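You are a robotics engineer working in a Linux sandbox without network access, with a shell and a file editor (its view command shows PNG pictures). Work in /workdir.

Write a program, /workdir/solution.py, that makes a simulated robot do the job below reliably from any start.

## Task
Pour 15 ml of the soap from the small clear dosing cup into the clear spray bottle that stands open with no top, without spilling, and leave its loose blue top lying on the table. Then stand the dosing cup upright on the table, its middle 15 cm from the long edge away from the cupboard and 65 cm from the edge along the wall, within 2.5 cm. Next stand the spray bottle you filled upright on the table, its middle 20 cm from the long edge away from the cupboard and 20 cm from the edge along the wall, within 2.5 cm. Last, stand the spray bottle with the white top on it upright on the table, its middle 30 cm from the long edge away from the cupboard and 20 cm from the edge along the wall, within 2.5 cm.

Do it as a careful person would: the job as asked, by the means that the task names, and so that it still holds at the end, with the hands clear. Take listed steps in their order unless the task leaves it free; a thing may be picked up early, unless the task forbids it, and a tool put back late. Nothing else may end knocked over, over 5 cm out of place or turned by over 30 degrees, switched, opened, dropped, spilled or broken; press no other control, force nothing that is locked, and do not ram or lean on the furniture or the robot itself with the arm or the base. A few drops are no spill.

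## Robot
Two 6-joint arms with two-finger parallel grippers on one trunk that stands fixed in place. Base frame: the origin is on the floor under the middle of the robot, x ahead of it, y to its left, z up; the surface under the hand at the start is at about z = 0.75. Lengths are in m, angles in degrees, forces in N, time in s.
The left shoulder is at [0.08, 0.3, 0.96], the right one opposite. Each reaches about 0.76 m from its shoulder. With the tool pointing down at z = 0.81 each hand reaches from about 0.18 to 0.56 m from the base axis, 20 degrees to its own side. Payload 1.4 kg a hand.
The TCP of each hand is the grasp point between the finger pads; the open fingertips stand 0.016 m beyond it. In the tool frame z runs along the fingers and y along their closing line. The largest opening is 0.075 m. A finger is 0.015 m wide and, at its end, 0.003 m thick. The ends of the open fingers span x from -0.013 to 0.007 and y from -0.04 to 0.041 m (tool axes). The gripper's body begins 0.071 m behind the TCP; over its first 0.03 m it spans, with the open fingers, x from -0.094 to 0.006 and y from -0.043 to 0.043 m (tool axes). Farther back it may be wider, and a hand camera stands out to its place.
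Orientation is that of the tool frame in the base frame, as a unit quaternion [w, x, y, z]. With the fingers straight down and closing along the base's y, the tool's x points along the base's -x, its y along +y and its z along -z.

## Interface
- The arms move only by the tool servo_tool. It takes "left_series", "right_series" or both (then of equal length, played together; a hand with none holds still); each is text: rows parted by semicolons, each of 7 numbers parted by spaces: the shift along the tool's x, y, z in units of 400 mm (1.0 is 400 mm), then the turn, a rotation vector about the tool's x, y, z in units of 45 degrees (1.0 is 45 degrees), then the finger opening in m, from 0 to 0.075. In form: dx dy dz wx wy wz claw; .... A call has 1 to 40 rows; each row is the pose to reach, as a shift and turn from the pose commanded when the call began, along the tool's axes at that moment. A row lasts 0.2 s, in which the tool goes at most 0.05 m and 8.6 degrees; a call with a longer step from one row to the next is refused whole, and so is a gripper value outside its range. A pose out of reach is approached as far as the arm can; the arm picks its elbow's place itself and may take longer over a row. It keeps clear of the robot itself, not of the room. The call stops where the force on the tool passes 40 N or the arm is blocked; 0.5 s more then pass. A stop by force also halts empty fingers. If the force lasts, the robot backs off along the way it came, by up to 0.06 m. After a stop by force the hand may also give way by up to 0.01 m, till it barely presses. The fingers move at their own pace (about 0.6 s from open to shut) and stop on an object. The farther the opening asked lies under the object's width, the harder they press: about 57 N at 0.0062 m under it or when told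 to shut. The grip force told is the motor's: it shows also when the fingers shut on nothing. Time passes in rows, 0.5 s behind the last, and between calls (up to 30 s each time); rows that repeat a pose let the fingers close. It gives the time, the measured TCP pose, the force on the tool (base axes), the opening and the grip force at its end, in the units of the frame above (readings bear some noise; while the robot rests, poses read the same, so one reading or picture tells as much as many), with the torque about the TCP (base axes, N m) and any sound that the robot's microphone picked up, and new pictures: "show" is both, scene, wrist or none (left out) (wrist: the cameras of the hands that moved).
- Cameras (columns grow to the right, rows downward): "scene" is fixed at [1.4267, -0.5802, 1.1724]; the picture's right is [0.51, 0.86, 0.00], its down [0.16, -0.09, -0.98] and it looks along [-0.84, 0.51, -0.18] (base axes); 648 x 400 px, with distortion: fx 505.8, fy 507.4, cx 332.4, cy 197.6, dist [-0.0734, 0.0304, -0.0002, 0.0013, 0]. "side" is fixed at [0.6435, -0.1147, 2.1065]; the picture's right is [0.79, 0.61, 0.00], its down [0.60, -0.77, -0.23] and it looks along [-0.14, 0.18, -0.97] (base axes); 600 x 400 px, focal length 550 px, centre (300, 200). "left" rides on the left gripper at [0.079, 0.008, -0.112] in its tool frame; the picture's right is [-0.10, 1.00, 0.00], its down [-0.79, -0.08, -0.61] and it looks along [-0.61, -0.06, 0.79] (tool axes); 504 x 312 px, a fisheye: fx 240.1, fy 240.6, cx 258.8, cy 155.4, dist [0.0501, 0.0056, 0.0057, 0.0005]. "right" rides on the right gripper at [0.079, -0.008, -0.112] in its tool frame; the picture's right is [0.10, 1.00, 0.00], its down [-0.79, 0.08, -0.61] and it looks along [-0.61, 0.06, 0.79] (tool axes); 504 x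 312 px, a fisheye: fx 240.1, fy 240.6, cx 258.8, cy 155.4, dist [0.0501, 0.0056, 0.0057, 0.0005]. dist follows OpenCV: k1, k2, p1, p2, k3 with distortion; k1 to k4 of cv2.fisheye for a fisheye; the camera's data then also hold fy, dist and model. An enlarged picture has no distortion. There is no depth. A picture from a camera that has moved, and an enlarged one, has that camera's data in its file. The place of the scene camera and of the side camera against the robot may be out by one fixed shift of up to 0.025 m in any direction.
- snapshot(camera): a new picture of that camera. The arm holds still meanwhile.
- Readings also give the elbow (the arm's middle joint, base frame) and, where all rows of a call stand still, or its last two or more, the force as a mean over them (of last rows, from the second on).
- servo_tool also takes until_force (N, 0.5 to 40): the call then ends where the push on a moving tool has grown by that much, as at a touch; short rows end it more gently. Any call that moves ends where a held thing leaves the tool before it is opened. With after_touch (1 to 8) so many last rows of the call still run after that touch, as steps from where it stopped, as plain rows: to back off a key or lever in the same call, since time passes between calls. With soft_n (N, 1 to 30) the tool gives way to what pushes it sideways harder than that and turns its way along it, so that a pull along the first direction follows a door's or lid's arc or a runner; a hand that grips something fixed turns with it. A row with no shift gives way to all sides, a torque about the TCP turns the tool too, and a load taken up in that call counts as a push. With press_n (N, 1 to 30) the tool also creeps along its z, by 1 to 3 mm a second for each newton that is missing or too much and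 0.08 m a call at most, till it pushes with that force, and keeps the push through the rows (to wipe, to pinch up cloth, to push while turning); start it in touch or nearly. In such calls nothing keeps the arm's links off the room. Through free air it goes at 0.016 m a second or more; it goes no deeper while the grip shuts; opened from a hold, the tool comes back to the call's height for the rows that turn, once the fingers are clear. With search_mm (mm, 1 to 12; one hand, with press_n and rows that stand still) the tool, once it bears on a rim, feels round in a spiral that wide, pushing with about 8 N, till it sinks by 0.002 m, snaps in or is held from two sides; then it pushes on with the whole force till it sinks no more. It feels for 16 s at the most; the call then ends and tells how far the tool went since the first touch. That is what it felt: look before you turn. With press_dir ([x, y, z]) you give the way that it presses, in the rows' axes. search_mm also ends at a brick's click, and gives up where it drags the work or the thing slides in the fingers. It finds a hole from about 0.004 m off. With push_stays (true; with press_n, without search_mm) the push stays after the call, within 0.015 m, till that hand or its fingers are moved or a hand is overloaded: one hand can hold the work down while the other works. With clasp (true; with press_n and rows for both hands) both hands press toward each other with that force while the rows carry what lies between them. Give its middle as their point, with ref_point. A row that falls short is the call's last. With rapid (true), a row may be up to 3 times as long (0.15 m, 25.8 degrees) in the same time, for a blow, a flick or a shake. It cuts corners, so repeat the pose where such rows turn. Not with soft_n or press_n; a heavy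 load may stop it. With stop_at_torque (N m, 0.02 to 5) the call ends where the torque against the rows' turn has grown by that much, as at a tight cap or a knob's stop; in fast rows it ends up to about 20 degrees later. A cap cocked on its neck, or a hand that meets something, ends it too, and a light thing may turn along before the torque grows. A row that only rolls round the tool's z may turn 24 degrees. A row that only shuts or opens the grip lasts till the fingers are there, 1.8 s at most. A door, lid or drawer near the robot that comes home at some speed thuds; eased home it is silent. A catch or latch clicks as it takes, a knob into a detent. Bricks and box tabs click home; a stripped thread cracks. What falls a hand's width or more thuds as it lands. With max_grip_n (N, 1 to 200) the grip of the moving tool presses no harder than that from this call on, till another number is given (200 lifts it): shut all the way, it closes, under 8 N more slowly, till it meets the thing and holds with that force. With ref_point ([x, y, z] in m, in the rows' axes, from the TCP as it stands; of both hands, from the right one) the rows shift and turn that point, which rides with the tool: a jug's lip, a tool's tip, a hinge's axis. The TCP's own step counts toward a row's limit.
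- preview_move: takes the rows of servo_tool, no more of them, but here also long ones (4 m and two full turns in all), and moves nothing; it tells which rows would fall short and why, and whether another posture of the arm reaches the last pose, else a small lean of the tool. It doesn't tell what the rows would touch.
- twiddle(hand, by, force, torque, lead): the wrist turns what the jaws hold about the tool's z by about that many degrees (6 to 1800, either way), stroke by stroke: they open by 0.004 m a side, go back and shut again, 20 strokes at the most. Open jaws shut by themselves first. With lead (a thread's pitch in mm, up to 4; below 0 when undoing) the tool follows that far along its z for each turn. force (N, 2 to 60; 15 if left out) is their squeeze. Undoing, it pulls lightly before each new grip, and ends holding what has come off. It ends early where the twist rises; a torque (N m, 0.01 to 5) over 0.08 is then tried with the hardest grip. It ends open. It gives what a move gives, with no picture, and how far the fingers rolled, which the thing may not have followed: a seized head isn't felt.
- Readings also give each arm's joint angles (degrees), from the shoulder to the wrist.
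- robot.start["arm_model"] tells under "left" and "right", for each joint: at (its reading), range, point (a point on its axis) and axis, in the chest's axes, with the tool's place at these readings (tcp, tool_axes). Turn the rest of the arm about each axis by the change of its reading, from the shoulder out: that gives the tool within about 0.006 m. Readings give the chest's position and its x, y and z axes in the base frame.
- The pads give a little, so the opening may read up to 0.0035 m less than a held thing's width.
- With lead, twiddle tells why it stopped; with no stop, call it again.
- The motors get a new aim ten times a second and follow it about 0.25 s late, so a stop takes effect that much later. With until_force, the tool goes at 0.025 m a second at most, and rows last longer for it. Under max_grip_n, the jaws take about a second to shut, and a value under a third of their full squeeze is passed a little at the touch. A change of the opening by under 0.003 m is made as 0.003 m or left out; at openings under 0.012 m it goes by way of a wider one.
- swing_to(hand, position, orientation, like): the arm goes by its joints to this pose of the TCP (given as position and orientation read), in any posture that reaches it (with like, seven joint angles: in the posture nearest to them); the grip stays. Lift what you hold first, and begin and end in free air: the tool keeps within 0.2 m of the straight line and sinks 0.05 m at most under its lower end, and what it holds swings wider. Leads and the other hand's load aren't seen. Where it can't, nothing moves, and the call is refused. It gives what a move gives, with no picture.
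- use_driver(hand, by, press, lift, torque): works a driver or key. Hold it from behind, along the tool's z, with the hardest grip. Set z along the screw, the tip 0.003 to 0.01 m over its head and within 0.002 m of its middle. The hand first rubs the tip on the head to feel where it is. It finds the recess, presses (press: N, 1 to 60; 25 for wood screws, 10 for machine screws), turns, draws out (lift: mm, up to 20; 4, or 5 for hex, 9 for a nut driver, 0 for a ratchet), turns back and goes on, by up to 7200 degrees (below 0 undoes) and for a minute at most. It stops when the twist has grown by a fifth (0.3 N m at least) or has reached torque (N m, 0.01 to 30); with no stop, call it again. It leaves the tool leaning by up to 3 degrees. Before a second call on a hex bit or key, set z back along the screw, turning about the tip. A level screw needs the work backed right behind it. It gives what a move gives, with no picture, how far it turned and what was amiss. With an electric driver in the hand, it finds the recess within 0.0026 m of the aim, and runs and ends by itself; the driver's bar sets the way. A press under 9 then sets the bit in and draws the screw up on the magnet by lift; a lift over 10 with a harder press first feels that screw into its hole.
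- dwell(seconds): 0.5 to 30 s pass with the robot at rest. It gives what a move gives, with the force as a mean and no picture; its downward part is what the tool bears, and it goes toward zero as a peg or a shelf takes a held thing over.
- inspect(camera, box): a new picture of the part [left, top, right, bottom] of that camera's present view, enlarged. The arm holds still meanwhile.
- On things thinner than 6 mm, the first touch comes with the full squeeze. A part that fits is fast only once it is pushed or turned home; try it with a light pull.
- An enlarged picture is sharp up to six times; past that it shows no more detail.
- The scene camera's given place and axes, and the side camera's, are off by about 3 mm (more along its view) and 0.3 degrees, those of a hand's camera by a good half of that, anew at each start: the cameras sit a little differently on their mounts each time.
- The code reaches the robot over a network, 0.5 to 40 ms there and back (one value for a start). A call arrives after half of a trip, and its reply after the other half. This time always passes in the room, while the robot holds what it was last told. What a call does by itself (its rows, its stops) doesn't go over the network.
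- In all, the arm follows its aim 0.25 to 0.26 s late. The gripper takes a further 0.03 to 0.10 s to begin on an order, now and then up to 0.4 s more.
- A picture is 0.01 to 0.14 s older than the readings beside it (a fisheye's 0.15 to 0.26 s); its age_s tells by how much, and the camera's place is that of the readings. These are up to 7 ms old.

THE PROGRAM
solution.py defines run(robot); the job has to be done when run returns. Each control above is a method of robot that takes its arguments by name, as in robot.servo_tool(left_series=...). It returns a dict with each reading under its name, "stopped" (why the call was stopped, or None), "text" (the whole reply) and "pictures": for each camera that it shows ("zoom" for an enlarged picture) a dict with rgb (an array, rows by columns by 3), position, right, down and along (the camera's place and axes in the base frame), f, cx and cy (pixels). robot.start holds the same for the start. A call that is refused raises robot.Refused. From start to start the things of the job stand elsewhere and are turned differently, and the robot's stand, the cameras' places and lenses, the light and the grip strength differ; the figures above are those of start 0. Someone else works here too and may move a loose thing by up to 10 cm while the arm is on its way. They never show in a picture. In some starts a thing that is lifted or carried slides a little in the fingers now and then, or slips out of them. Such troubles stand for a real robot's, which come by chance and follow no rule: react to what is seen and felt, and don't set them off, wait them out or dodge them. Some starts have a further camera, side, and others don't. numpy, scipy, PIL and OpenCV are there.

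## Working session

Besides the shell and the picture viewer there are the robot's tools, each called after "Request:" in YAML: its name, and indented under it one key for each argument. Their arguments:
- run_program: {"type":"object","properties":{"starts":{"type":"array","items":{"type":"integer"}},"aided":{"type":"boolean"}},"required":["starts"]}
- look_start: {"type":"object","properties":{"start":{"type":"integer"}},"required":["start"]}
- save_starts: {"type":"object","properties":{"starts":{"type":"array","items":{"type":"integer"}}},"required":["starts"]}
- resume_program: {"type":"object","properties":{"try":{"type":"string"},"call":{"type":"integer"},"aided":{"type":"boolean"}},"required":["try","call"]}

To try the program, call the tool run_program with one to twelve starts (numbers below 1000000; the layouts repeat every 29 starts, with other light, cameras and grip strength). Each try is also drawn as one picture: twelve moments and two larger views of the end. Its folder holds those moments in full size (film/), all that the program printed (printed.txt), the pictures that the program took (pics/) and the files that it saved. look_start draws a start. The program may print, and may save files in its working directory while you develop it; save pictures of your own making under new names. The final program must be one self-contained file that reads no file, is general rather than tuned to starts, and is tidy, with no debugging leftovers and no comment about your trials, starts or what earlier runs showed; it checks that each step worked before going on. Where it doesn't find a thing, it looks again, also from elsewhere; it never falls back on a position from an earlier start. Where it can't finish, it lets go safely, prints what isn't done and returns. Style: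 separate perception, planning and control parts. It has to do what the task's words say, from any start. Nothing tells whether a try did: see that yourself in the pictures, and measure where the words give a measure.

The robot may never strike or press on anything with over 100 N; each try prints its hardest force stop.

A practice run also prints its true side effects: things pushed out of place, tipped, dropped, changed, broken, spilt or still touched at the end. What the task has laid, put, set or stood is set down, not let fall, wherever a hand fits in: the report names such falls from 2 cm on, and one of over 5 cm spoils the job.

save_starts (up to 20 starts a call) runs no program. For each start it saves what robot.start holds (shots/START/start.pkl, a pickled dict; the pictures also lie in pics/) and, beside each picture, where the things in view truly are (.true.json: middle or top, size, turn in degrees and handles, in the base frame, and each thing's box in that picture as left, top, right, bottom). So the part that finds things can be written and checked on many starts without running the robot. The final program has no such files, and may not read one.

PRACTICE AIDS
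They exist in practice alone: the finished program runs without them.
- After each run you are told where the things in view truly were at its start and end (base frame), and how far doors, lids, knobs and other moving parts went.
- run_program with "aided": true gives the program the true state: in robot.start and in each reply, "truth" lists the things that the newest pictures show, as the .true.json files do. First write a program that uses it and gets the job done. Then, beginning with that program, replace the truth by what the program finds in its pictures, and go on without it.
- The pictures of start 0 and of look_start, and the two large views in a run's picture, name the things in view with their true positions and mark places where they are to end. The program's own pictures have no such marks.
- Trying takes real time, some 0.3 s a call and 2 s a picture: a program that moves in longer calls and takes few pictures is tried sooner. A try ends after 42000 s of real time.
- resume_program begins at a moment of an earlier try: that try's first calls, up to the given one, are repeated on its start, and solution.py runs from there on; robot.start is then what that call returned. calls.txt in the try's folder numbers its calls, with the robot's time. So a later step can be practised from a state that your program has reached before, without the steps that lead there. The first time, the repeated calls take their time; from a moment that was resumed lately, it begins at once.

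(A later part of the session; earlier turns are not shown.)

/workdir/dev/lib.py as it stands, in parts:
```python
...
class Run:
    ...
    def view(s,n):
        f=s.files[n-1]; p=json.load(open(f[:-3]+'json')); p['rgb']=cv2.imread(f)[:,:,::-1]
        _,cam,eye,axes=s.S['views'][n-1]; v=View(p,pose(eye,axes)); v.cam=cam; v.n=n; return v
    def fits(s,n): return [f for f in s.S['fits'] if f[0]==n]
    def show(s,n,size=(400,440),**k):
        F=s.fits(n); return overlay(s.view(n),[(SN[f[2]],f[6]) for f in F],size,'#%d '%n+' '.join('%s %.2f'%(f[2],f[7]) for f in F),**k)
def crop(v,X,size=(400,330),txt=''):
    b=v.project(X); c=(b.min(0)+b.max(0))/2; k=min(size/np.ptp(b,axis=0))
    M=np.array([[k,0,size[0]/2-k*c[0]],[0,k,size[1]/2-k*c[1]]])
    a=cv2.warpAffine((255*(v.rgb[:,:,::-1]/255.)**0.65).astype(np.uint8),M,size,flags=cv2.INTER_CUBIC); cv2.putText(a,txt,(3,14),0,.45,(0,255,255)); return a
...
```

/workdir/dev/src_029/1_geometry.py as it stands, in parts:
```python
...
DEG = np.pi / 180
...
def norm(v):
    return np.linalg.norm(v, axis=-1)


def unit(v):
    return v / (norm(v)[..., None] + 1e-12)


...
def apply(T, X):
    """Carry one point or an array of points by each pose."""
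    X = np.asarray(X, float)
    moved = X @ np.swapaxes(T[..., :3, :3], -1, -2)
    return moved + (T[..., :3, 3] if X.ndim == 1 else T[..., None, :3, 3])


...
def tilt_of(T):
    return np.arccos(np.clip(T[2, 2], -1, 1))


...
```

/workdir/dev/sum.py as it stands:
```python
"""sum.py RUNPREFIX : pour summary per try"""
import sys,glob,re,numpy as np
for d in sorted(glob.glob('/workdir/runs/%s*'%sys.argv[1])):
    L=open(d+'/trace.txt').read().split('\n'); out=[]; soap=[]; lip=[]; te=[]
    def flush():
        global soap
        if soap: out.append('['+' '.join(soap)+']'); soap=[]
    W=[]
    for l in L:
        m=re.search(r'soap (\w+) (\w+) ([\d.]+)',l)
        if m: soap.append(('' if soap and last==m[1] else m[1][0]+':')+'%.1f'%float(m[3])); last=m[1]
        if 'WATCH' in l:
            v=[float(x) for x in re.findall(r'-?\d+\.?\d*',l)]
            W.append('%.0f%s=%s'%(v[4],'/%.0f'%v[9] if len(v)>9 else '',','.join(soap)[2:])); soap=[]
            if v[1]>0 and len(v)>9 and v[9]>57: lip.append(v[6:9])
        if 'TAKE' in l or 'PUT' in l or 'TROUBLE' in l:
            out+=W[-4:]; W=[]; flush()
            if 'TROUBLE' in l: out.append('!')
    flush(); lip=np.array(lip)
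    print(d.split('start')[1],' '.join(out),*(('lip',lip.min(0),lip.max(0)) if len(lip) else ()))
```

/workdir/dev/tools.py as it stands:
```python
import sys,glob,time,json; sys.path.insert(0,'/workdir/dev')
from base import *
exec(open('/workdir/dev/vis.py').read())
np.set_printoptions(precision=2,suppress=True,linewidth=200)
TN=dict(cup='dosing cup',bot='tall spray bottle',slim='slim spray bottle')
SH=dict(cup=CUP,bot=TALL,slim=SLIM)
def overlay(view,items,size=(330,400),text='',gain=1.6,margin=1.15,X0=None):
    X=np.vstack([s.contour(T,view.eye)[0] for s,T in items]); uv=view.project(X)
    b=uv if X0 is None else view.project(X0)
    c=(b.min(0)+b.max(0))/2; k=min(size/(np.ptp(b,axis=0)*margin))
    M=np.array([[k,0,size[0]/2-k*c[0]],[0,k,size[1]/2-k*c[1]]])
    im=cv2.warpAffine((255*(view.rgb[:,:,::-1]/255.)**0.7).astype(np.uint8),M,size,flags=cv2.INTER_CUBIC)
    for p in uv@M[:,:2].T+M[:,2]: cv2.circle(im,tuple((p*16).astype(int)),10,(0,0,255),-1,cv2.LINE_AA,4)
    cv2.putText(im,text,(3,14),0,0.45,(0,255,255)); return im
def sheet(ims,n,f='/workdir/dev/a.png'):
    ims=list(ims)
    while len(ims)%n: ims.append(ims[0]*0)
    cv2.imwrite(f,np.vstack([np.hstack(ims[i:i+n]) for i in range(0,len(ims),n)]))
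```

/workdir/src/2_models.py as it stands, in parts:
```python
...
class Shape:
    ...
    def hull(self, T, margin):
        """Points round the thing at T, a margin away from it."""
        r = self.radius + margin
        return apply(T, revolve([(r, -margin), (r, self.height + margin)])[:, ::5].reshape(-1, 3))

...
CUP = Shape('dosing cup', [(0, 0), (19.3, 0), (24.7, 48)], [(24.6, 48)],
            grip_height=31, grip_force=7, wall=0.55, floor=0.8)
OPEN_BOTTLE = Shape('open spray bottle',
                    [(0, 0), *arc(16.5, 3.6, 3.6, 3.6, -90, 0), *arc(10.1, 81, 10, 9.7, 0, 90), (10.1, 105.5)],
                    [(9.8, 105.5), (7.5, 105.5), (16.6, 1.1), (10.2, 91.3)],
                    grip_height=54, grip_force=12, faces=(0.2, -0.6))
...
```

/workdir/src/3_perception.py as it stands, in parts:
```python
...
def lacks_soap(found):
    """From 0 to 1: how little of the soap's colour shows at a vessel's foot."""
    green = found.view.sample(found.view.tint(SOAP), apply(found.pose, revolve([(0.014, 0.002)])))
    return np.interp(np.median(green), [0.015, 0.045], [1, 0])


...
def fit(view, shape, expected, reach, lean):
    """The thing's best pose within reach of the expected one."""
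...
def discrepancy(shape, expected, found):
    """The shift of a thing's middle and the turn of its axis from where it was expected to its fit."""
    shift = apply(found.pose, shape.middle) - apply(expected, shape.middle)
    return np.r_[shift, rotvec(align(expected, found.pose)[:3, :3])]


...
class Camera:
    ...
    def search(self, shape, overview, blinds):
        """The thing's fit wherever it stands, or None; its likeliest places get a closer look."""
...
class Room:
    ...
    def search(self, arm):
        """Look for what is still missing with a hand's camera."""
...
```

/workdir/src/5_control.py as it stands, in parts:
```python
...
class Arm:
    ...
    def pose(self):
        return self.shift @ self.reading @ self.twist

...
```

```bash
cd /workdir; cut -c1-190 runs/031_start347/trace.txt
```

```text
   0.0 SURVEY
   0.0 LET_GO
   1.4 PARK
   5.5   move right 18 to [ 319. -282.  960.] miss [ 0.3 -0.1  1.1] q [-10. -34. 143.  28.  61. -29.] F [ 2. -0.  2.] w 75.1
   5.5 LET_GO
   6.8 PARK
  10.9   move left 18 to [319. 282. 960.] miss [0.4 0.5 2. ] q [-11. -33. 143.  28.  60. -29.] F [ 2. -1.  1.] w 75.1
  10.9    #6 scene cup  1.00 vis 1.00 [ 0.8 -0.3  0.1] [-0.1  0.  -0. ] tilt 0.1
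  10.9    #7 scene bot  0.77 vis 1.00 [-0.3  0.1 -0.3] [-0.1  0.1  0. ] tilt 0.2
  10.9    #8 scene bot  0.40 vis 1.00 [-4.5  2.  -2.7] [ 0.  0. -0.] tilt 0.0
  10.9    #9 scene bot  0.38 vis 1.00 [-1.   3.1 -1.3] [ 0. -0.  0.] tilt 0.0
  10.9    #10 scene slim 0.79 vis 1.00 [ 0.9 -0.5  0. ] [-0.1  0.1 -0. ] tilt 0.2
  10.9    #11 scene slim 0.26 vis 1.00 [-2.4  6.3 -2.7] [ 0. -0. -0.] tilt 0.0
  10.9    #12 scene slim 0.33 vis 1.00 [ 3.5 -1.5  1.3] [-0.  0. -0.] tilt 0.0
  10.9    #22 side  cup  1.00 vis 1.00 [ 1.7 -1.4 -4.8] [-0. -0. -0.] tilt 0.0
  10.9    #23 side  bot  0.94 vis 1.00 [ 0.  -0.2 -0.4] [-0. -0. -0.] tilt 0.1
  10.9    #24 side  slim 0.88 vis 1.00 [-0.4 -0.2  0.7] [-0. -0. -0.] tilt 0.0
  10.9 table (array([230.1, 478. , 750. ]), np.float64(-0.25))
  10.9    #25 scene cup  1.00 vis 1.00 [ 0.7 -0.3  0.3] [-0.1  0.   0. ] tilt 0.1
  10.9    #26 scene bot  0.77 vis 1.00 [ 4.2 -2.6  2.3] [-0.   0.1  0. ] tilt 0.1
  10.9    #27 scene slim 0.79 vis 1.00 [ 0.1  0.2 -0. ] [-0.1  0.1  0. ] tilt 0.2
  10.9 update cup [ 470.5 -250.2] vs truth [-10.5  23.8   0. ] tilt 0.0/0 bot [450.3 -55.7] vs truth [-8.7 24.3  0. ] tilt 0.0/0 slim [494.3 142.9] vs truth [-5.7 22.9  0. ] tilt 0.0/0 clutt
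  10.9    #30 scene cup  1.00 vis 1.00 [ 0.4 -0.2  0.2] [-0.1  0.   0. ] tilt 0.1
  10.9    #31 right cup  1.00 vis 1.00 [ 14.4 -30.5  -1.2] [-1.8  0.6  0. ] tilt 1.9
  10.9    #32 left  cup  0.22 vis 1.00 [-2.8 -1.7 -2.2] [0.7 0.2 0. ] tilt 0.7
  10.9       soap cup scene 20.27 ml
  10.9       soap cup right 19.87 ml
  10.9  plan pour 0.07
  10.9 TAKE cup
  40.1   move left 30 to [ 420. -176.  920.] miss [-0.6  1.   1.7] q [52. 59. 34. 52. 88. -3.] F [-6.  8. -2.] w 75.1
  40.1    #33 scene cup  1.00 vis 1.00 [ 0.5 -0.2  0.3] [-0.1  0.   0. ] tilt 0.1
  40.1    #34 scene bot  0.82 vis 1.00 [ 5.5 -3.5  2.9] [0. 0. 0.] tilt 0.1
  40.1    #35 scene slim 0.82 vis 1.00 [ 0.3 -0.   0. ] [-0.1  0.1  0. ] tilt 0.2
  40.1 update cup [ 470.5 -250.2] vs truth [-10.5  23.8   0. ] tilt 0.0/0 bot [450.5 -55.7] vs truth [-8.5 24.3  0. ] tilt 0.0/0 slim [494.3 142.8] vs truth [-5.7 22.8  0. ] tilt 0.0/0 clutt
  40.1    #38 right cup  1.00 vis 1.00 [ 14.4 -30.5  -1.2] [-1.8  0.6  0. ] tilt 1.9
  40.1   learn True [-12.3  16.1  -0. ] shift [-9.  7. -2.] twist [-3.5 -0.9 -0.8]
  40.1    #39 right bot  0.79 vis 1.00 [-11.4  -1.4  -0.2] [ 0.3 -0.6  0. ] tilt 0.7
  40.1   learn True [0.3 7.2 0.1] shift [-11.  18.  -1.] twist [-1.4 -0.9  1.4]
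  40.1    #40 right slim 0.76 vis 1.00 [-3.6  2.2  0.5] [-0.2  0.5  0. ] tilt 0.6
  40.1   learn True [-5.6  4.   1.6] shift [-19.  25.   0.] twist [-0.  -0.9  1.7]
  40.1    #41 left  cup  0.70 vis 1.00 [ -0.8 -31.9   6.7] [-0.6  0.2  0. ] tilt 0.6
  40.1   learn True [-0.  22.3 -2.9] shift [-0. 13. -0.] twist [-2.   2.6 -0.7]
  46.2   move left 13 to [ 441. -206.  818.] miss [0.1 0.1 1.3] q [53. 58. 72. -7. 86. -2.] F [ 1. -0.  2.] w 75.1
  46.2    #42 left  cup  0.54 vis 1.00 [-4.3  2.3  1.9] [-0.4  2.1  0. ] tilt 2.1
  46.2   learn False [ 0.  0. -0.] shift [-0. 13. -0.] twist [-2.   2.6 -0.7]
  46.2 TROUBLE the dosing cup is not where it was
  46.2 SURVEY
  46.2 LET_GO
  47.8 PARK
  48.7   move right 2 to [ 319. -282.  960.] miss [ 0.   0.5 -1.5] q [-10. -33. 143.  28.  60. -28.] F [-0.  2. -0.] w 75.1
  48.7 LET_GO
  50.0 PARK
  59.3   move left 41 to [319. 282. 960.] miss [-0.6 -1.   2.3] q [-10. -34. 143.  28.  61. -28.] F [-1. -2. -3.] w 75.1
  59.3    #48 scene cup  1.00 vis 1.00 [ 0.6 -0.3  0.1] [-0.1  0.   0. ] tilt 0.1
  59.3    #49 scene bot  0.78 vis 1.00 [ 0.4 -0.3  0. ] [-0.1  0.1  0. ] tilt 0.2
  59.3    #50 scene bot  0.39 vis 1.00 [-3.2  1.4 -1.9] [-0.  0. -0.] tilt 0.0
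  59.3    #51 scene bot  0.37 vis 1.00 [-1.5  4.2 -1.9] [ 0. -0. -0.] tilt 0.0
  59.3    #52 scene slim 0.80 vis 1.00 [ 1.3 -1.   0.3] [-0.1  0.1 -0. ] tilt 0.2
  59.3    #53 scene slim 0.39 vis 1.00 [-10.1  12.1  -5.9] [-0.  0. -0.] tilt 0.1
  59.3    #54 scene slim 0.20 vis 1.00 [-7.3  2.3  2.6] [ 0. -0. -0.] tilt 0.0
  59.3    #64 side  cup  1.00 vis 1.00 [ 1.7 -1.4 -4.9] [-0. -0. -0.] tilt 0.0
  59.3    #65 side  bot  0.94 vis 1.00 [ 0.  -0.2 -0.4] [-0. -0. -0.] tilt 0.1
  59.3    #66 side  slim 0.88 vis 1.00 [-0.5 -0.2  0.8] [-0. -0. -0.] tilt 0.0
  59.3    #67 scene cup  1.00 vis 1.00 [ 0.8 -0.3  0.3] [-0.1  0.   0. ] tilt 0.1
  59.3    #68 scene bot  0.77 vis 1.00 [ 4.  -2.5  2.2] [-0.   0.1  0. ] tilt 0.1
  59.3    #69 scene slim 0.79 vis 1.00 [ 0.1  0.2 -0. ] [-0.1  0.1  0. ] tilt 0.2
  59.3 update cup [ 470.5 -250.2] vs truth [-10.5  23.8   0. ] tilt 0.0/0 bot [450.2 -55.7] vs truth [-8.8 24.3  0. ] tilt 0.0/0 slim [494.2 142.9] vs truth [-5.8 22.9  0. ] tilt 0.0/0 clutt
  59.3    #72 scene cup  1.00 vis 1.00 [ 0.4 -0.2  0.2] [-0.1  0.   0. ] tilt 0.1
  59.3    #73 right cup  1.00 vis 1.00 [ 14.4 -30.   -1.4] [-1.7  0.5  0. ] tilt 1.8
  59.3 Traceback (most recent call last):
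  File "solution.py", line 1584, in run
    try: _run(_Robot(robot))
         ~~~~^^^^^^^^^^^^^^^
  File "solution.py", line 1502, in run
    if not job.attempt(*step):
           ~~~~~~~~~~~^^^^^^^
  File "solution.py", line 1481, in attempt
    step(*args)
    ~~~~^^^^^^^
  File "solution.py", line 1448, in dose
    seen = self.room.amount_in(CUP)
  File "solution.py", line 749, in amount_in
    fits = [found for camera in cameras if (found := self.locate(camera, shape))]
                                                     ~~~~~~~~~~~^^^^^^^^^^^^^^^
  File "solution.py", line 671, in locate
    return self.measure(camera, shape, 0.01 + slack)
           ~~~~~~~~~~~~^^^^^^^^^^^^^^^^^^^^^^^^^^^^^
  File "solution.py", line 666, in measure
    return camera.measure(shape, self.all_poses()[shape], reach, lean, self.blinds(shape))
           ~~~~~~~~~~~~~~^^^^^^^^^^^^^^^^^^^^^^^^^^^^^^^^^^^^^^^^^^^^^^^^^^^^^^^^^^^^^^^^^
  File "solution.py", line 622, in measure
    found = view and fit(view, shape, expected, reach, lean)
                     ~~~^^^^^^^^^^^^^^^^^^^^^^^^^^^^^^^^^^^^
  File "solution.py", line 1538, in g
    r = f(*a, **k)
  File "solution.py", line 465, in fit
    return best_fit(view, shape, guesses, shifts, lean, min(0.8 * reach + 0.4 * layer, 0.06))
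  File "solution.py", line 435, in best_fit
    score = scan(view, view.contour(shape, T), shifts, 0.0008)
  File "solution.py", line 387, in scan
    seen = view.sample(field, X + shifts.reshape(-1, 1, 3))
  File "solution.py", line 347, in sample
    return cv2.remap(image, self.project(X).astype(np.float32), None, cv2.INTER_LINEAR)
           ~~~~~~~~~^^^^^^^^^^^^^^^^^^^^^^^^^^^^^^^^^^^^^^^^^^^^^^^^^^^^^^^^^^^^^^^^^^^
cv2.error: OpenCV(4.12.0) /io/opencv/modules/imgproc/src/imgwarp.cpp:1713: error: (-215:Assertion failed) dst.cols < SHRT_MAX && dst.rows < SHRT_MAX && src.cols < SHRT_MAX && src.rows < SHRT
```

```bash
cd /workdir/dev; python3 sum.py 031 | cut -c1-260
```

```text
317 [c:20.0 20.1] 77/75=6.9 77/75=0.0 80/78=8.9 80/78=0.0 [c:3.3 b:14.2 0.0] lip [ 6.1 -2.1 15.3] [ 7.2  0.8 20.1]
325 [c:20.0 20.1] 71/70=3.8 74/73=5.8 76/75=7.7 79/78=3.4 [c:1.5 0.0 b:10.7] lip [ 4.5 -1.1 15.1] [ 6.7  0.3 20.9]
326 [c:19.9 20.1] 77/77=9.1 77/77=8.2 79/80=12.2 79/80=12.8 [c:3.5 2.8 b:15.1 0.0 15.7] lip [ 3.5 -2.3 15.4] [ 6.8  0.3 20.4]
329 [c:20.3 20.3] 76/77=8.1 76/77=7.7 79/79=12.4 79/79=10.9 [c:2.0 b:15.2 15.2] lip [ 5.8 -2.6 16.3] [ 7.2  0.8 20.6]
332 [c:19.9 19.2] 72/71=6.0 75/73=7.6 78/76=10.4 81/80=12.3 [c:3.3 3.4 b:15.2] lip [ 4.6  0.7 14.1] [ 5.9  3.8 18.8]
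333 [c:20.0 20.3] 76/76=7.4 76/76=0.0 79/79=12.3 79/79=0.0 [c:3.4 3.1 b:15.3 0.0] lip [ 5.2 -3.  13.4] [ 7.9 -0.4 22.9]
339 [c:19.7 19.3] 78/79=12.7 78/79=10.6 81/82=14.3 81/82=12.1 [c:0.3 0.0 b:16.8 17.7] ! lip [ 6.3 -2.  13.9] [ 7.5  1.1 24.7]
340 [c:20.3 20.1] 76/76=8.1 76/76=8.1 79/79=12.3 79/79=11.5 [c:4.2 b:14.9 15.0] lip [ 5.2 -1.5 13.6] [ 5.8  2.6 19.2]
341 [c:20.3] 76/77=10.8 76/77=0.0 79/80=12.5 79/80=0.0 [c:1.1 2.5 b:15.2 15.0 13.6] lip [ 4.8 -2.2 13.5] [ 6.3  1.  21.2]
347 [c:20.3 19.9] !
```

```bash
cd /workdir/dev; grep -n "soap\|WATCH\|POUR\|PUT" ../runs/031_start325/trace.txt | cut -c1-150 | head -40; grep -B4 "soap bot scene 10.7" ../runs/031_start325/trace.txt | cut -c1-120; grep "HELD  bot\|scene bot" ../runs/031_start325/trace.txt | tail -14 | cut -c1-50; cat > t.py <<'EOF'
from lib import *
r=Run('031_start347')
sheet([r.show(n,(480,420),margin=1.7) for n in (32,41,42)],3)
EOF
python3 t.py
```

```text
22:  10.8       soap cup scene 20.00 ml
23:  10.8       soap cup right 20.14 ml
61:  52.8  POUR spin -45 heading 118
63:  52.8       soap bot left 0.00 ml
73:  62.4  WATCH lip [-7.1  0.5 46.1] tilt 38.5 ml 0.00 true [-7.8 -0.  44.7] 38
80:  65.5  WATCH lip [-14.3   2.   25.4] tilt 49.7 ml 0.00 true [-15.4   1.3  24. ] 49
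89:  68.6  WATCH lip [ 5.2  1.1 21.8] tilt 54.4 ml 0.00 true [ 4.8  1.3 21.1] 53
91:  71.5       soap bot left 0.00 ml
92:  71.5  WATCH lip [ 6.1  0.2 20.5] tilt 57.5 ml 0.00 true [ 4.9 -0.7 19.3] 56
99:  71.5  WATCH lip [ 5.3  0.1 20.5] tilt 57.6 ml 0.00 true [ 4.8 -0.5 19.2] 56
101:  74.1       soap bot left 0.00 ml
102:  74.1  WATCH lip [ 5.8 -0.  21.8] tilt 60.0 ml 0.00 true [ 4.9  0.2 20.8] 59
109:  74.1  WATCH lip [ 5.5 -0.2 21.7] tilt 60.0 ml 0.00 true [ 4.5 -0.6 20.9] 59
111:  76.9       soap bot left 0.00 ml
112:  76.9  WATCH lip [ 7.1 -0.4 19.3] tilt 62.7 ml 0.00 true [ 6.2 -0.8 18.3] 62
118:  78.9       soap bot left 0.00 ml
119:  78.9  WATCH lip [ 5.7 -0.3 18.5] tilt 65.5 ml 0.00 true [ 5.7 -0.8 17.7] 65
125:  81.2       soap bot left 1.66 ml
126:  81.2  WATCH lip [ 6.  -0.2 15.6] tilt 68.5 ml 1.66 true [ 5.9 -1.1 16.1] 68
132:  83.2       soap bot left 3.76 ml
133:  83.2  WATCH lip [ 6.  -0.3 17.3] tilt 70.9 ml 3.76 true [ 5.7 -0.3 16.8] 70
139:  85.4       soap bot left 5.75 ml
140:  85.4  WATCH lip [ 6.6  0.4 14.5] tilt 74.1 ml 5.75 true [ 6.1  0.3 15.1] 73
146:  87.4       soap bot left 7.74 ml
147:  87.4  WATCH lip [ 6.4 -0.5 17.8] tilt 76.1 ml 7.74 true [ 6.4 -0.5 19. ] 75
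153:  89.7       soap bot left 3.41 ml
154:  89.7  WATCH lip [ 6.3 -0.2 14.1] tilt 79.2 ml 3.41 true [ 6.7 -0.  15.5] 78
161: 102.4 PUT
190: 119.6       soap cup scene 1.46 ml
191: 119.6       soap cup right 0.00 ml
195: 119.6       soap bot scene 10.66 ml
225: 143.8 PUT
279: 200.6 PUT
 119.6    #124 scene bot  0.85 vis 1.00 [ 0.5 -0.6
 128.2    #127 scene bot  0.84 vis 1.00 [ 0.8 -1.3
 143.8    #139 HELD  bot  0.68 vis 0.86 [ 0.1  0.1
 143.8    #140 scene bot  0.79 vis 0.89 [ 1.8 -4.3
 143.8    #142 HELD  bot  0.67 vis 0.86 [ 0.1  0. 
 151.5    #143 HELD  bot  0.65 vis 0.86 [ 0.7 -0.1
 151.5    #144 scene bot  0.72 vis 0.60 [-1.6 -9.2
 155.2    #146 HELD  bot  0.66 vis 0.86 [-0.1  0.1
 155.2    #147 scene bot  0.74 vis 0.66 [ 1.8 -4.1
 157.4    #148 scene bot  0.70 vis 0.64 [ 3.4 -6.3
 158.8    #149 scene bot  0.70 vis 0.66 [ 1.2 -1.7
 165.6    #152 scene bot  0.75 vis 0.81 [ 5.2 -2.6
 187.8    #157 scene bot  0.75 vis 0.80 [ 1.8 -3.4
 218.8    #179 scene bot  0.76 vis 1.00 [-0.1 -0.2
```

View /workdir/dev/a.png

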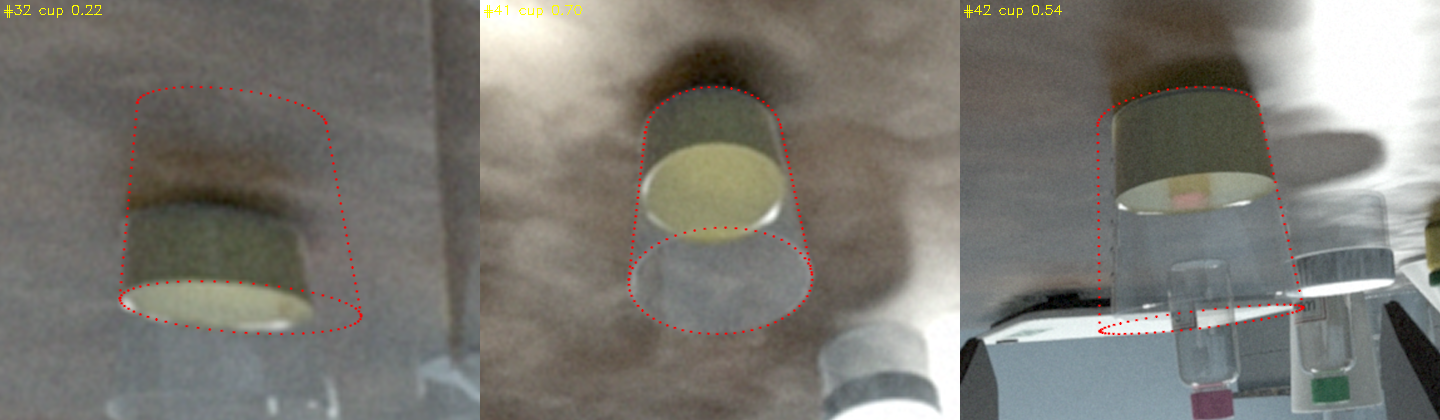

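```bash
cd /workdir; for d in runs/0{21,22,23,27,29,30,31}*; do awk -v d=${d##*/} '/plan pour/&&!c{c=$4} /TAKE cup/{f=1} f&&/move/{printf "%s:%s(%s) ", substr(d,2,2) "/" substr(d,10), substr($3,1,1), c; exit}' $d/trace.txt 2>/dev/null; done; echo; cd dev; cat > t.py <<'EOF'
from lib import *
r=Run('031_start347'); f=r.fits(42)[0]; v=r.view(42); v.eye,v.axes,v.blinds=f[8],f[9],f[10]; print('reach',f[4],f[5]/DEG)
E=f[3]; m=apply(E,CUP.middle); ray=unit(m-v.eye); ims=[]; print('dist',norm(m-v.eye))
for d in (0,.01,.015,.02,.03):
    F=fit(v,CUP,pose(ray*d)@E,.009,3*DEG); print(d,'%.2f'%F.score,'lack %.2f'%lacks_soap(F),discrepancy(CUP,E,F)[:3]*1e3,'%.1f'%(tilt_of(F.pose)/DEG)); ims.append(overlay(v,[(CUP,F.pose)],(400,400),'%.2f'%F.score,margin=1.4))
r=Run('031_start325')
for n in (124,179): F=r.fits(n)[0]; ims.append(crop(r.view(n),OPEN_BOTTLE.hull(F[6],.012),(400,400),'#%d'%n))
ims.append(r.show(143,(400,400)))
sheet(ims,4)
EOF
python3 t.py
```

```text
21/0:r(0.17) 21/1:l(0.06) 21/14:r(0.17) 21/2:r(0.23) 21/20:r(0.24) 21/21:l(0.04) 21/247:r(0.29) 21/3:r(0.14) 21/5:r(0.20) 21/9:r(0.22) 22/294:r(0.04) 22/296:r(0.12) 22/297:r(0.09) 22/298:r(0.05) 22/300:r(0.28) 22/301:r(0.07) 22/302:r(0.13) 22/303:r(0.05) 22/306:r(0.06) 22/307:r(0.20) 22/308:r(0.30) 22/309:r(0.09) 23/0:r(0.17) 23/300:r(0.30) 23/301:r(0.05) 23/302:r(0.10) 23/309:r(0.05) 23/312:r(0.31) 23/313:r(0.16) 23/314:r(0.02) 23/315:l(0.02) 23/316:r(0.23) 23/318:r(0.10) 27/301:r(0.03) 27/302:r(0.09) 27/309:r(0.05) 27/317:r(0.05) 27/319:r(0.09) 27/320:l(0.02) 27/321:r(0.18) 27/322:r(0.12) 27/323:r(0.01) 27/324:l(0.38) 27/325:r(0.07) 27/326:r(0.32) 29/326:r(0.06) 29/327:l(0.01) 29/328:r(0.13) 29/329:r(0.19) 29/332:r(0.05) 29/333:r(0.05) 29/334:r(0.21) 29/335:r(0.01) 29/336:r(0.28) 29/337:r(0.08) 29/339:r(0.01) 29/340:l(0.01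) 30/107:r(0.01) 30/136:r(0.01) 30/328:r(0.13) 30/333:r(0.05) 30/341:r(0.03) 30/342:r(0.09) 30/343:r(0.01) 30/344:l(0.01) 30/345:r(0.36) 30/347:l(0.07) 30/49:r(0.01) 30/78:r(0.01) 31/317:r(0.05) 31/325:r(0.07) 31/326:r(0.06) 31/329:r(0.19) 31/332:r(0.05) 31/333:r(0.05) 31/339:r(0.01) 31/340:l(0.01) 31/341:r(0.02) 31/347:l(0.07) 
reach 0.029280076563604235 3.0
dist 0.19578240572771824
0 0.54 lack 0.00 [-4.31  2.28  1.9 ] 2.1
0.01 0.58 lack 0.00 [  7.02 -13.06  -5.4 ] 1.0
0.015 0.58 lack 0.00 [  7.05 -13.09  -5.42] 1.0
0.02 0.58 lack 0.00 [  7.   -13.03  -5.39] 1.0
0.03 0.58 lack 0.00 [  7.06 -13.1   -5.42] 1.0
```

View /workdir/dev/a.png

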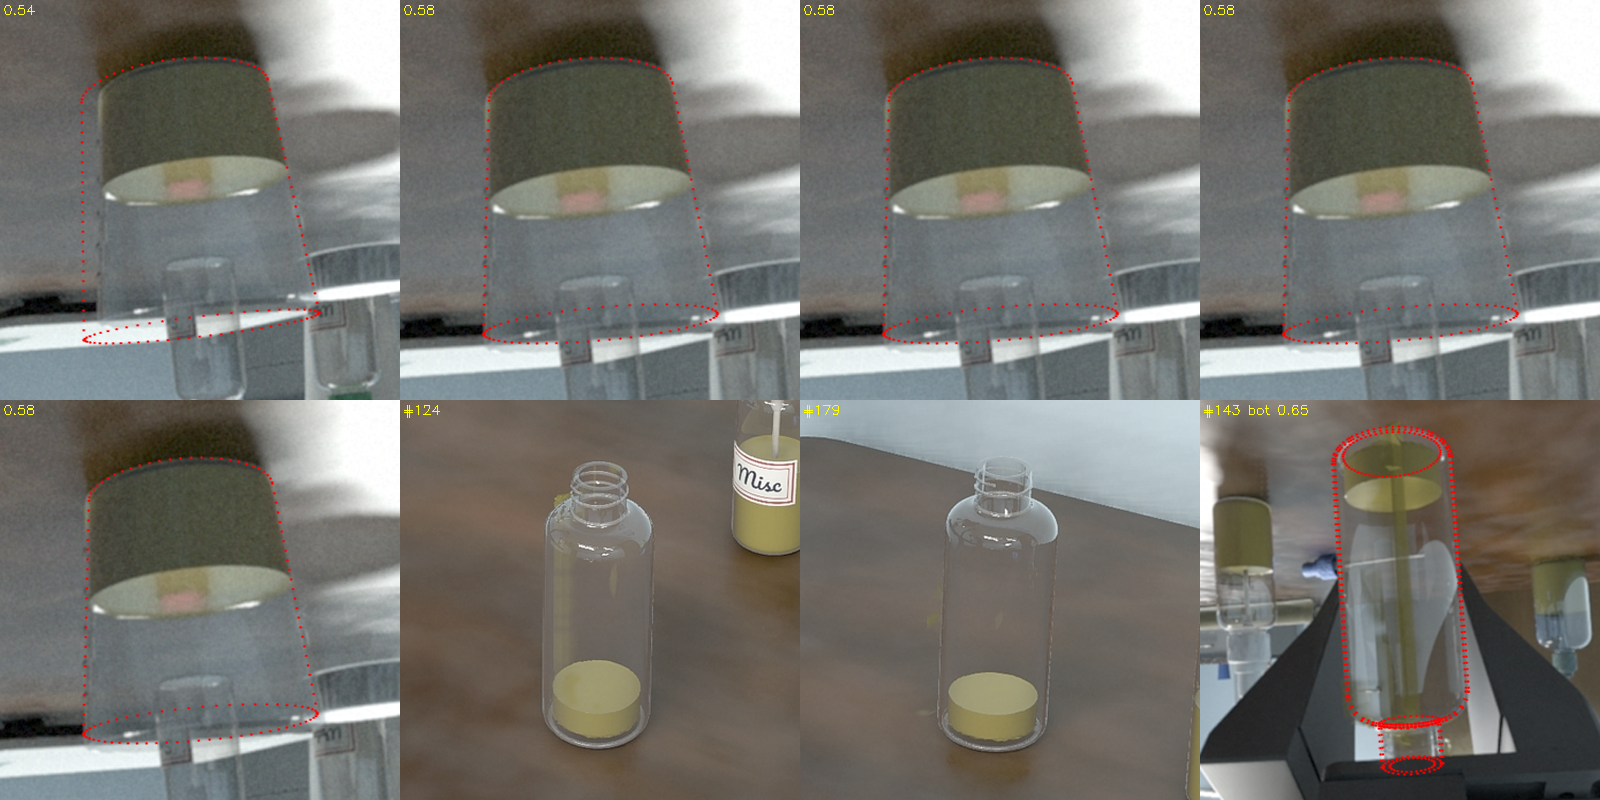

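```bash
cd /workdir/dev; cat > t_look.py <<'EOF'
import glob,re,sys
rows={'cup':[],'bot':[],'slim':[]}
for d in sorted(sum([glob.glob('/workdir/runs/%s*'%a) for a in sys.argv[1:]],[])):
    cur=None
    for l in open(d+'/trace.txt'):
        m=re.search(r'TAKE (\w+)',l)
        if m: cur=[]; shape=m[1]; arm=None; rows[shape].append((d[-12:].replace('_start','/'),cur))
        if cur is None: continue
        m=re.search(r'move (\w+)',l)
        if m and not arm: arm=m[1]
        m=re.search(r'#\d+ (\w+) +(\w+) +([\d.]+) vis [\d.]+ \[([^\]]*)',l)
        if m and m[1]==arm and m[2]==shape: cur.append((float(m[3]),round(sum(float(x)**2 for x in m[4].split())**.5)))
        if 'HELD' in l or 'TROUBLE' in l: cur=None
for k,v in rows.items():
    v=[x for x in v if x[1]]; v.sort(key=lambda x:min(s for s,_ in x[1])); print(k,len(v))
    for x in v[:9]: print('  ',*x)
EOF
python3 t_look.py 027 029 030 031
```

```text
cup 48
   027/326 [(0.72, 11), (0.6, 3), (0.5, 1)]
   031/347 [(0.7, 33), (0.54, 5)]
   029/340 [(0.61, 40), (0.65, 13), (0.55, 4)]
   030/347 [(0.74, 33), (0.55, 9), (0.57, 18)]
   031/340 [(0.57, 41), (0.63, 14), (0.76, 5), (0.63, 4)]
   030/344 [(0.74, 15), (0.81, 6), (0.59, 3)]
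   029/327 [(0.65, 25), (0.78, 23), (0.73, 18)]
   029/327 [(0.67, 24), (0.8, 12), (0.69, 3)]
   027/320 [(0.86, 25), (0.81, 5), (0.68, 1)]
bot 48
   031/326 [(0.58, 3), (0.65, 2), (0.73, 3)]
   027/326 [(0.72, 11), (0.6, 2), (0.66, 5)]
   029/326 [(0.6, 3), (0.66, 1), (0.73, 2)]
   029/339 [(0.61, 9), (0.69, 9), (0.72, 2)]
   030/342 [(0.61, 20), (0.67, 12), (0.71, 5)]
   029/329 [(0.65, 16), (0.67, 9), (0.72, 6)]
   029/337 [(0.66, 10), (0.66, 4), (0.65, 4)]
   030/343 [(0.65, 14), (0.7, 2), (0.74, 2)]
   030/347 [(0.65, 9), (0.68, 1), (0.72, 2)]
slim 47
   029/326 [(0.71, 6), (0.7, 2), (0.67, 1)]
   031/326 [(0.69, 8), (0.67, 2), (0.72, 1)]
   027/326 [(0.7, 10), (0.68, 5), (0.72, 2)]
   031/341 [(0.74, 4), (0.68, 1), (0.72, 2)]
   027/320 [(0.77, 4), (0.72, 5), (0.7, 4)]
   030/347 [(0.71, 7), (0.73, 1), (0.7, 2)]
   031/325 [(0.78, 4), (0.7, 1), (0.8, 1)]
   031/333 [(0.76, 2), (0.7, 2), (0.82, 1)]
   029/333 [(0.75, 15), (0.71, 5), (0.8, 1)]
```

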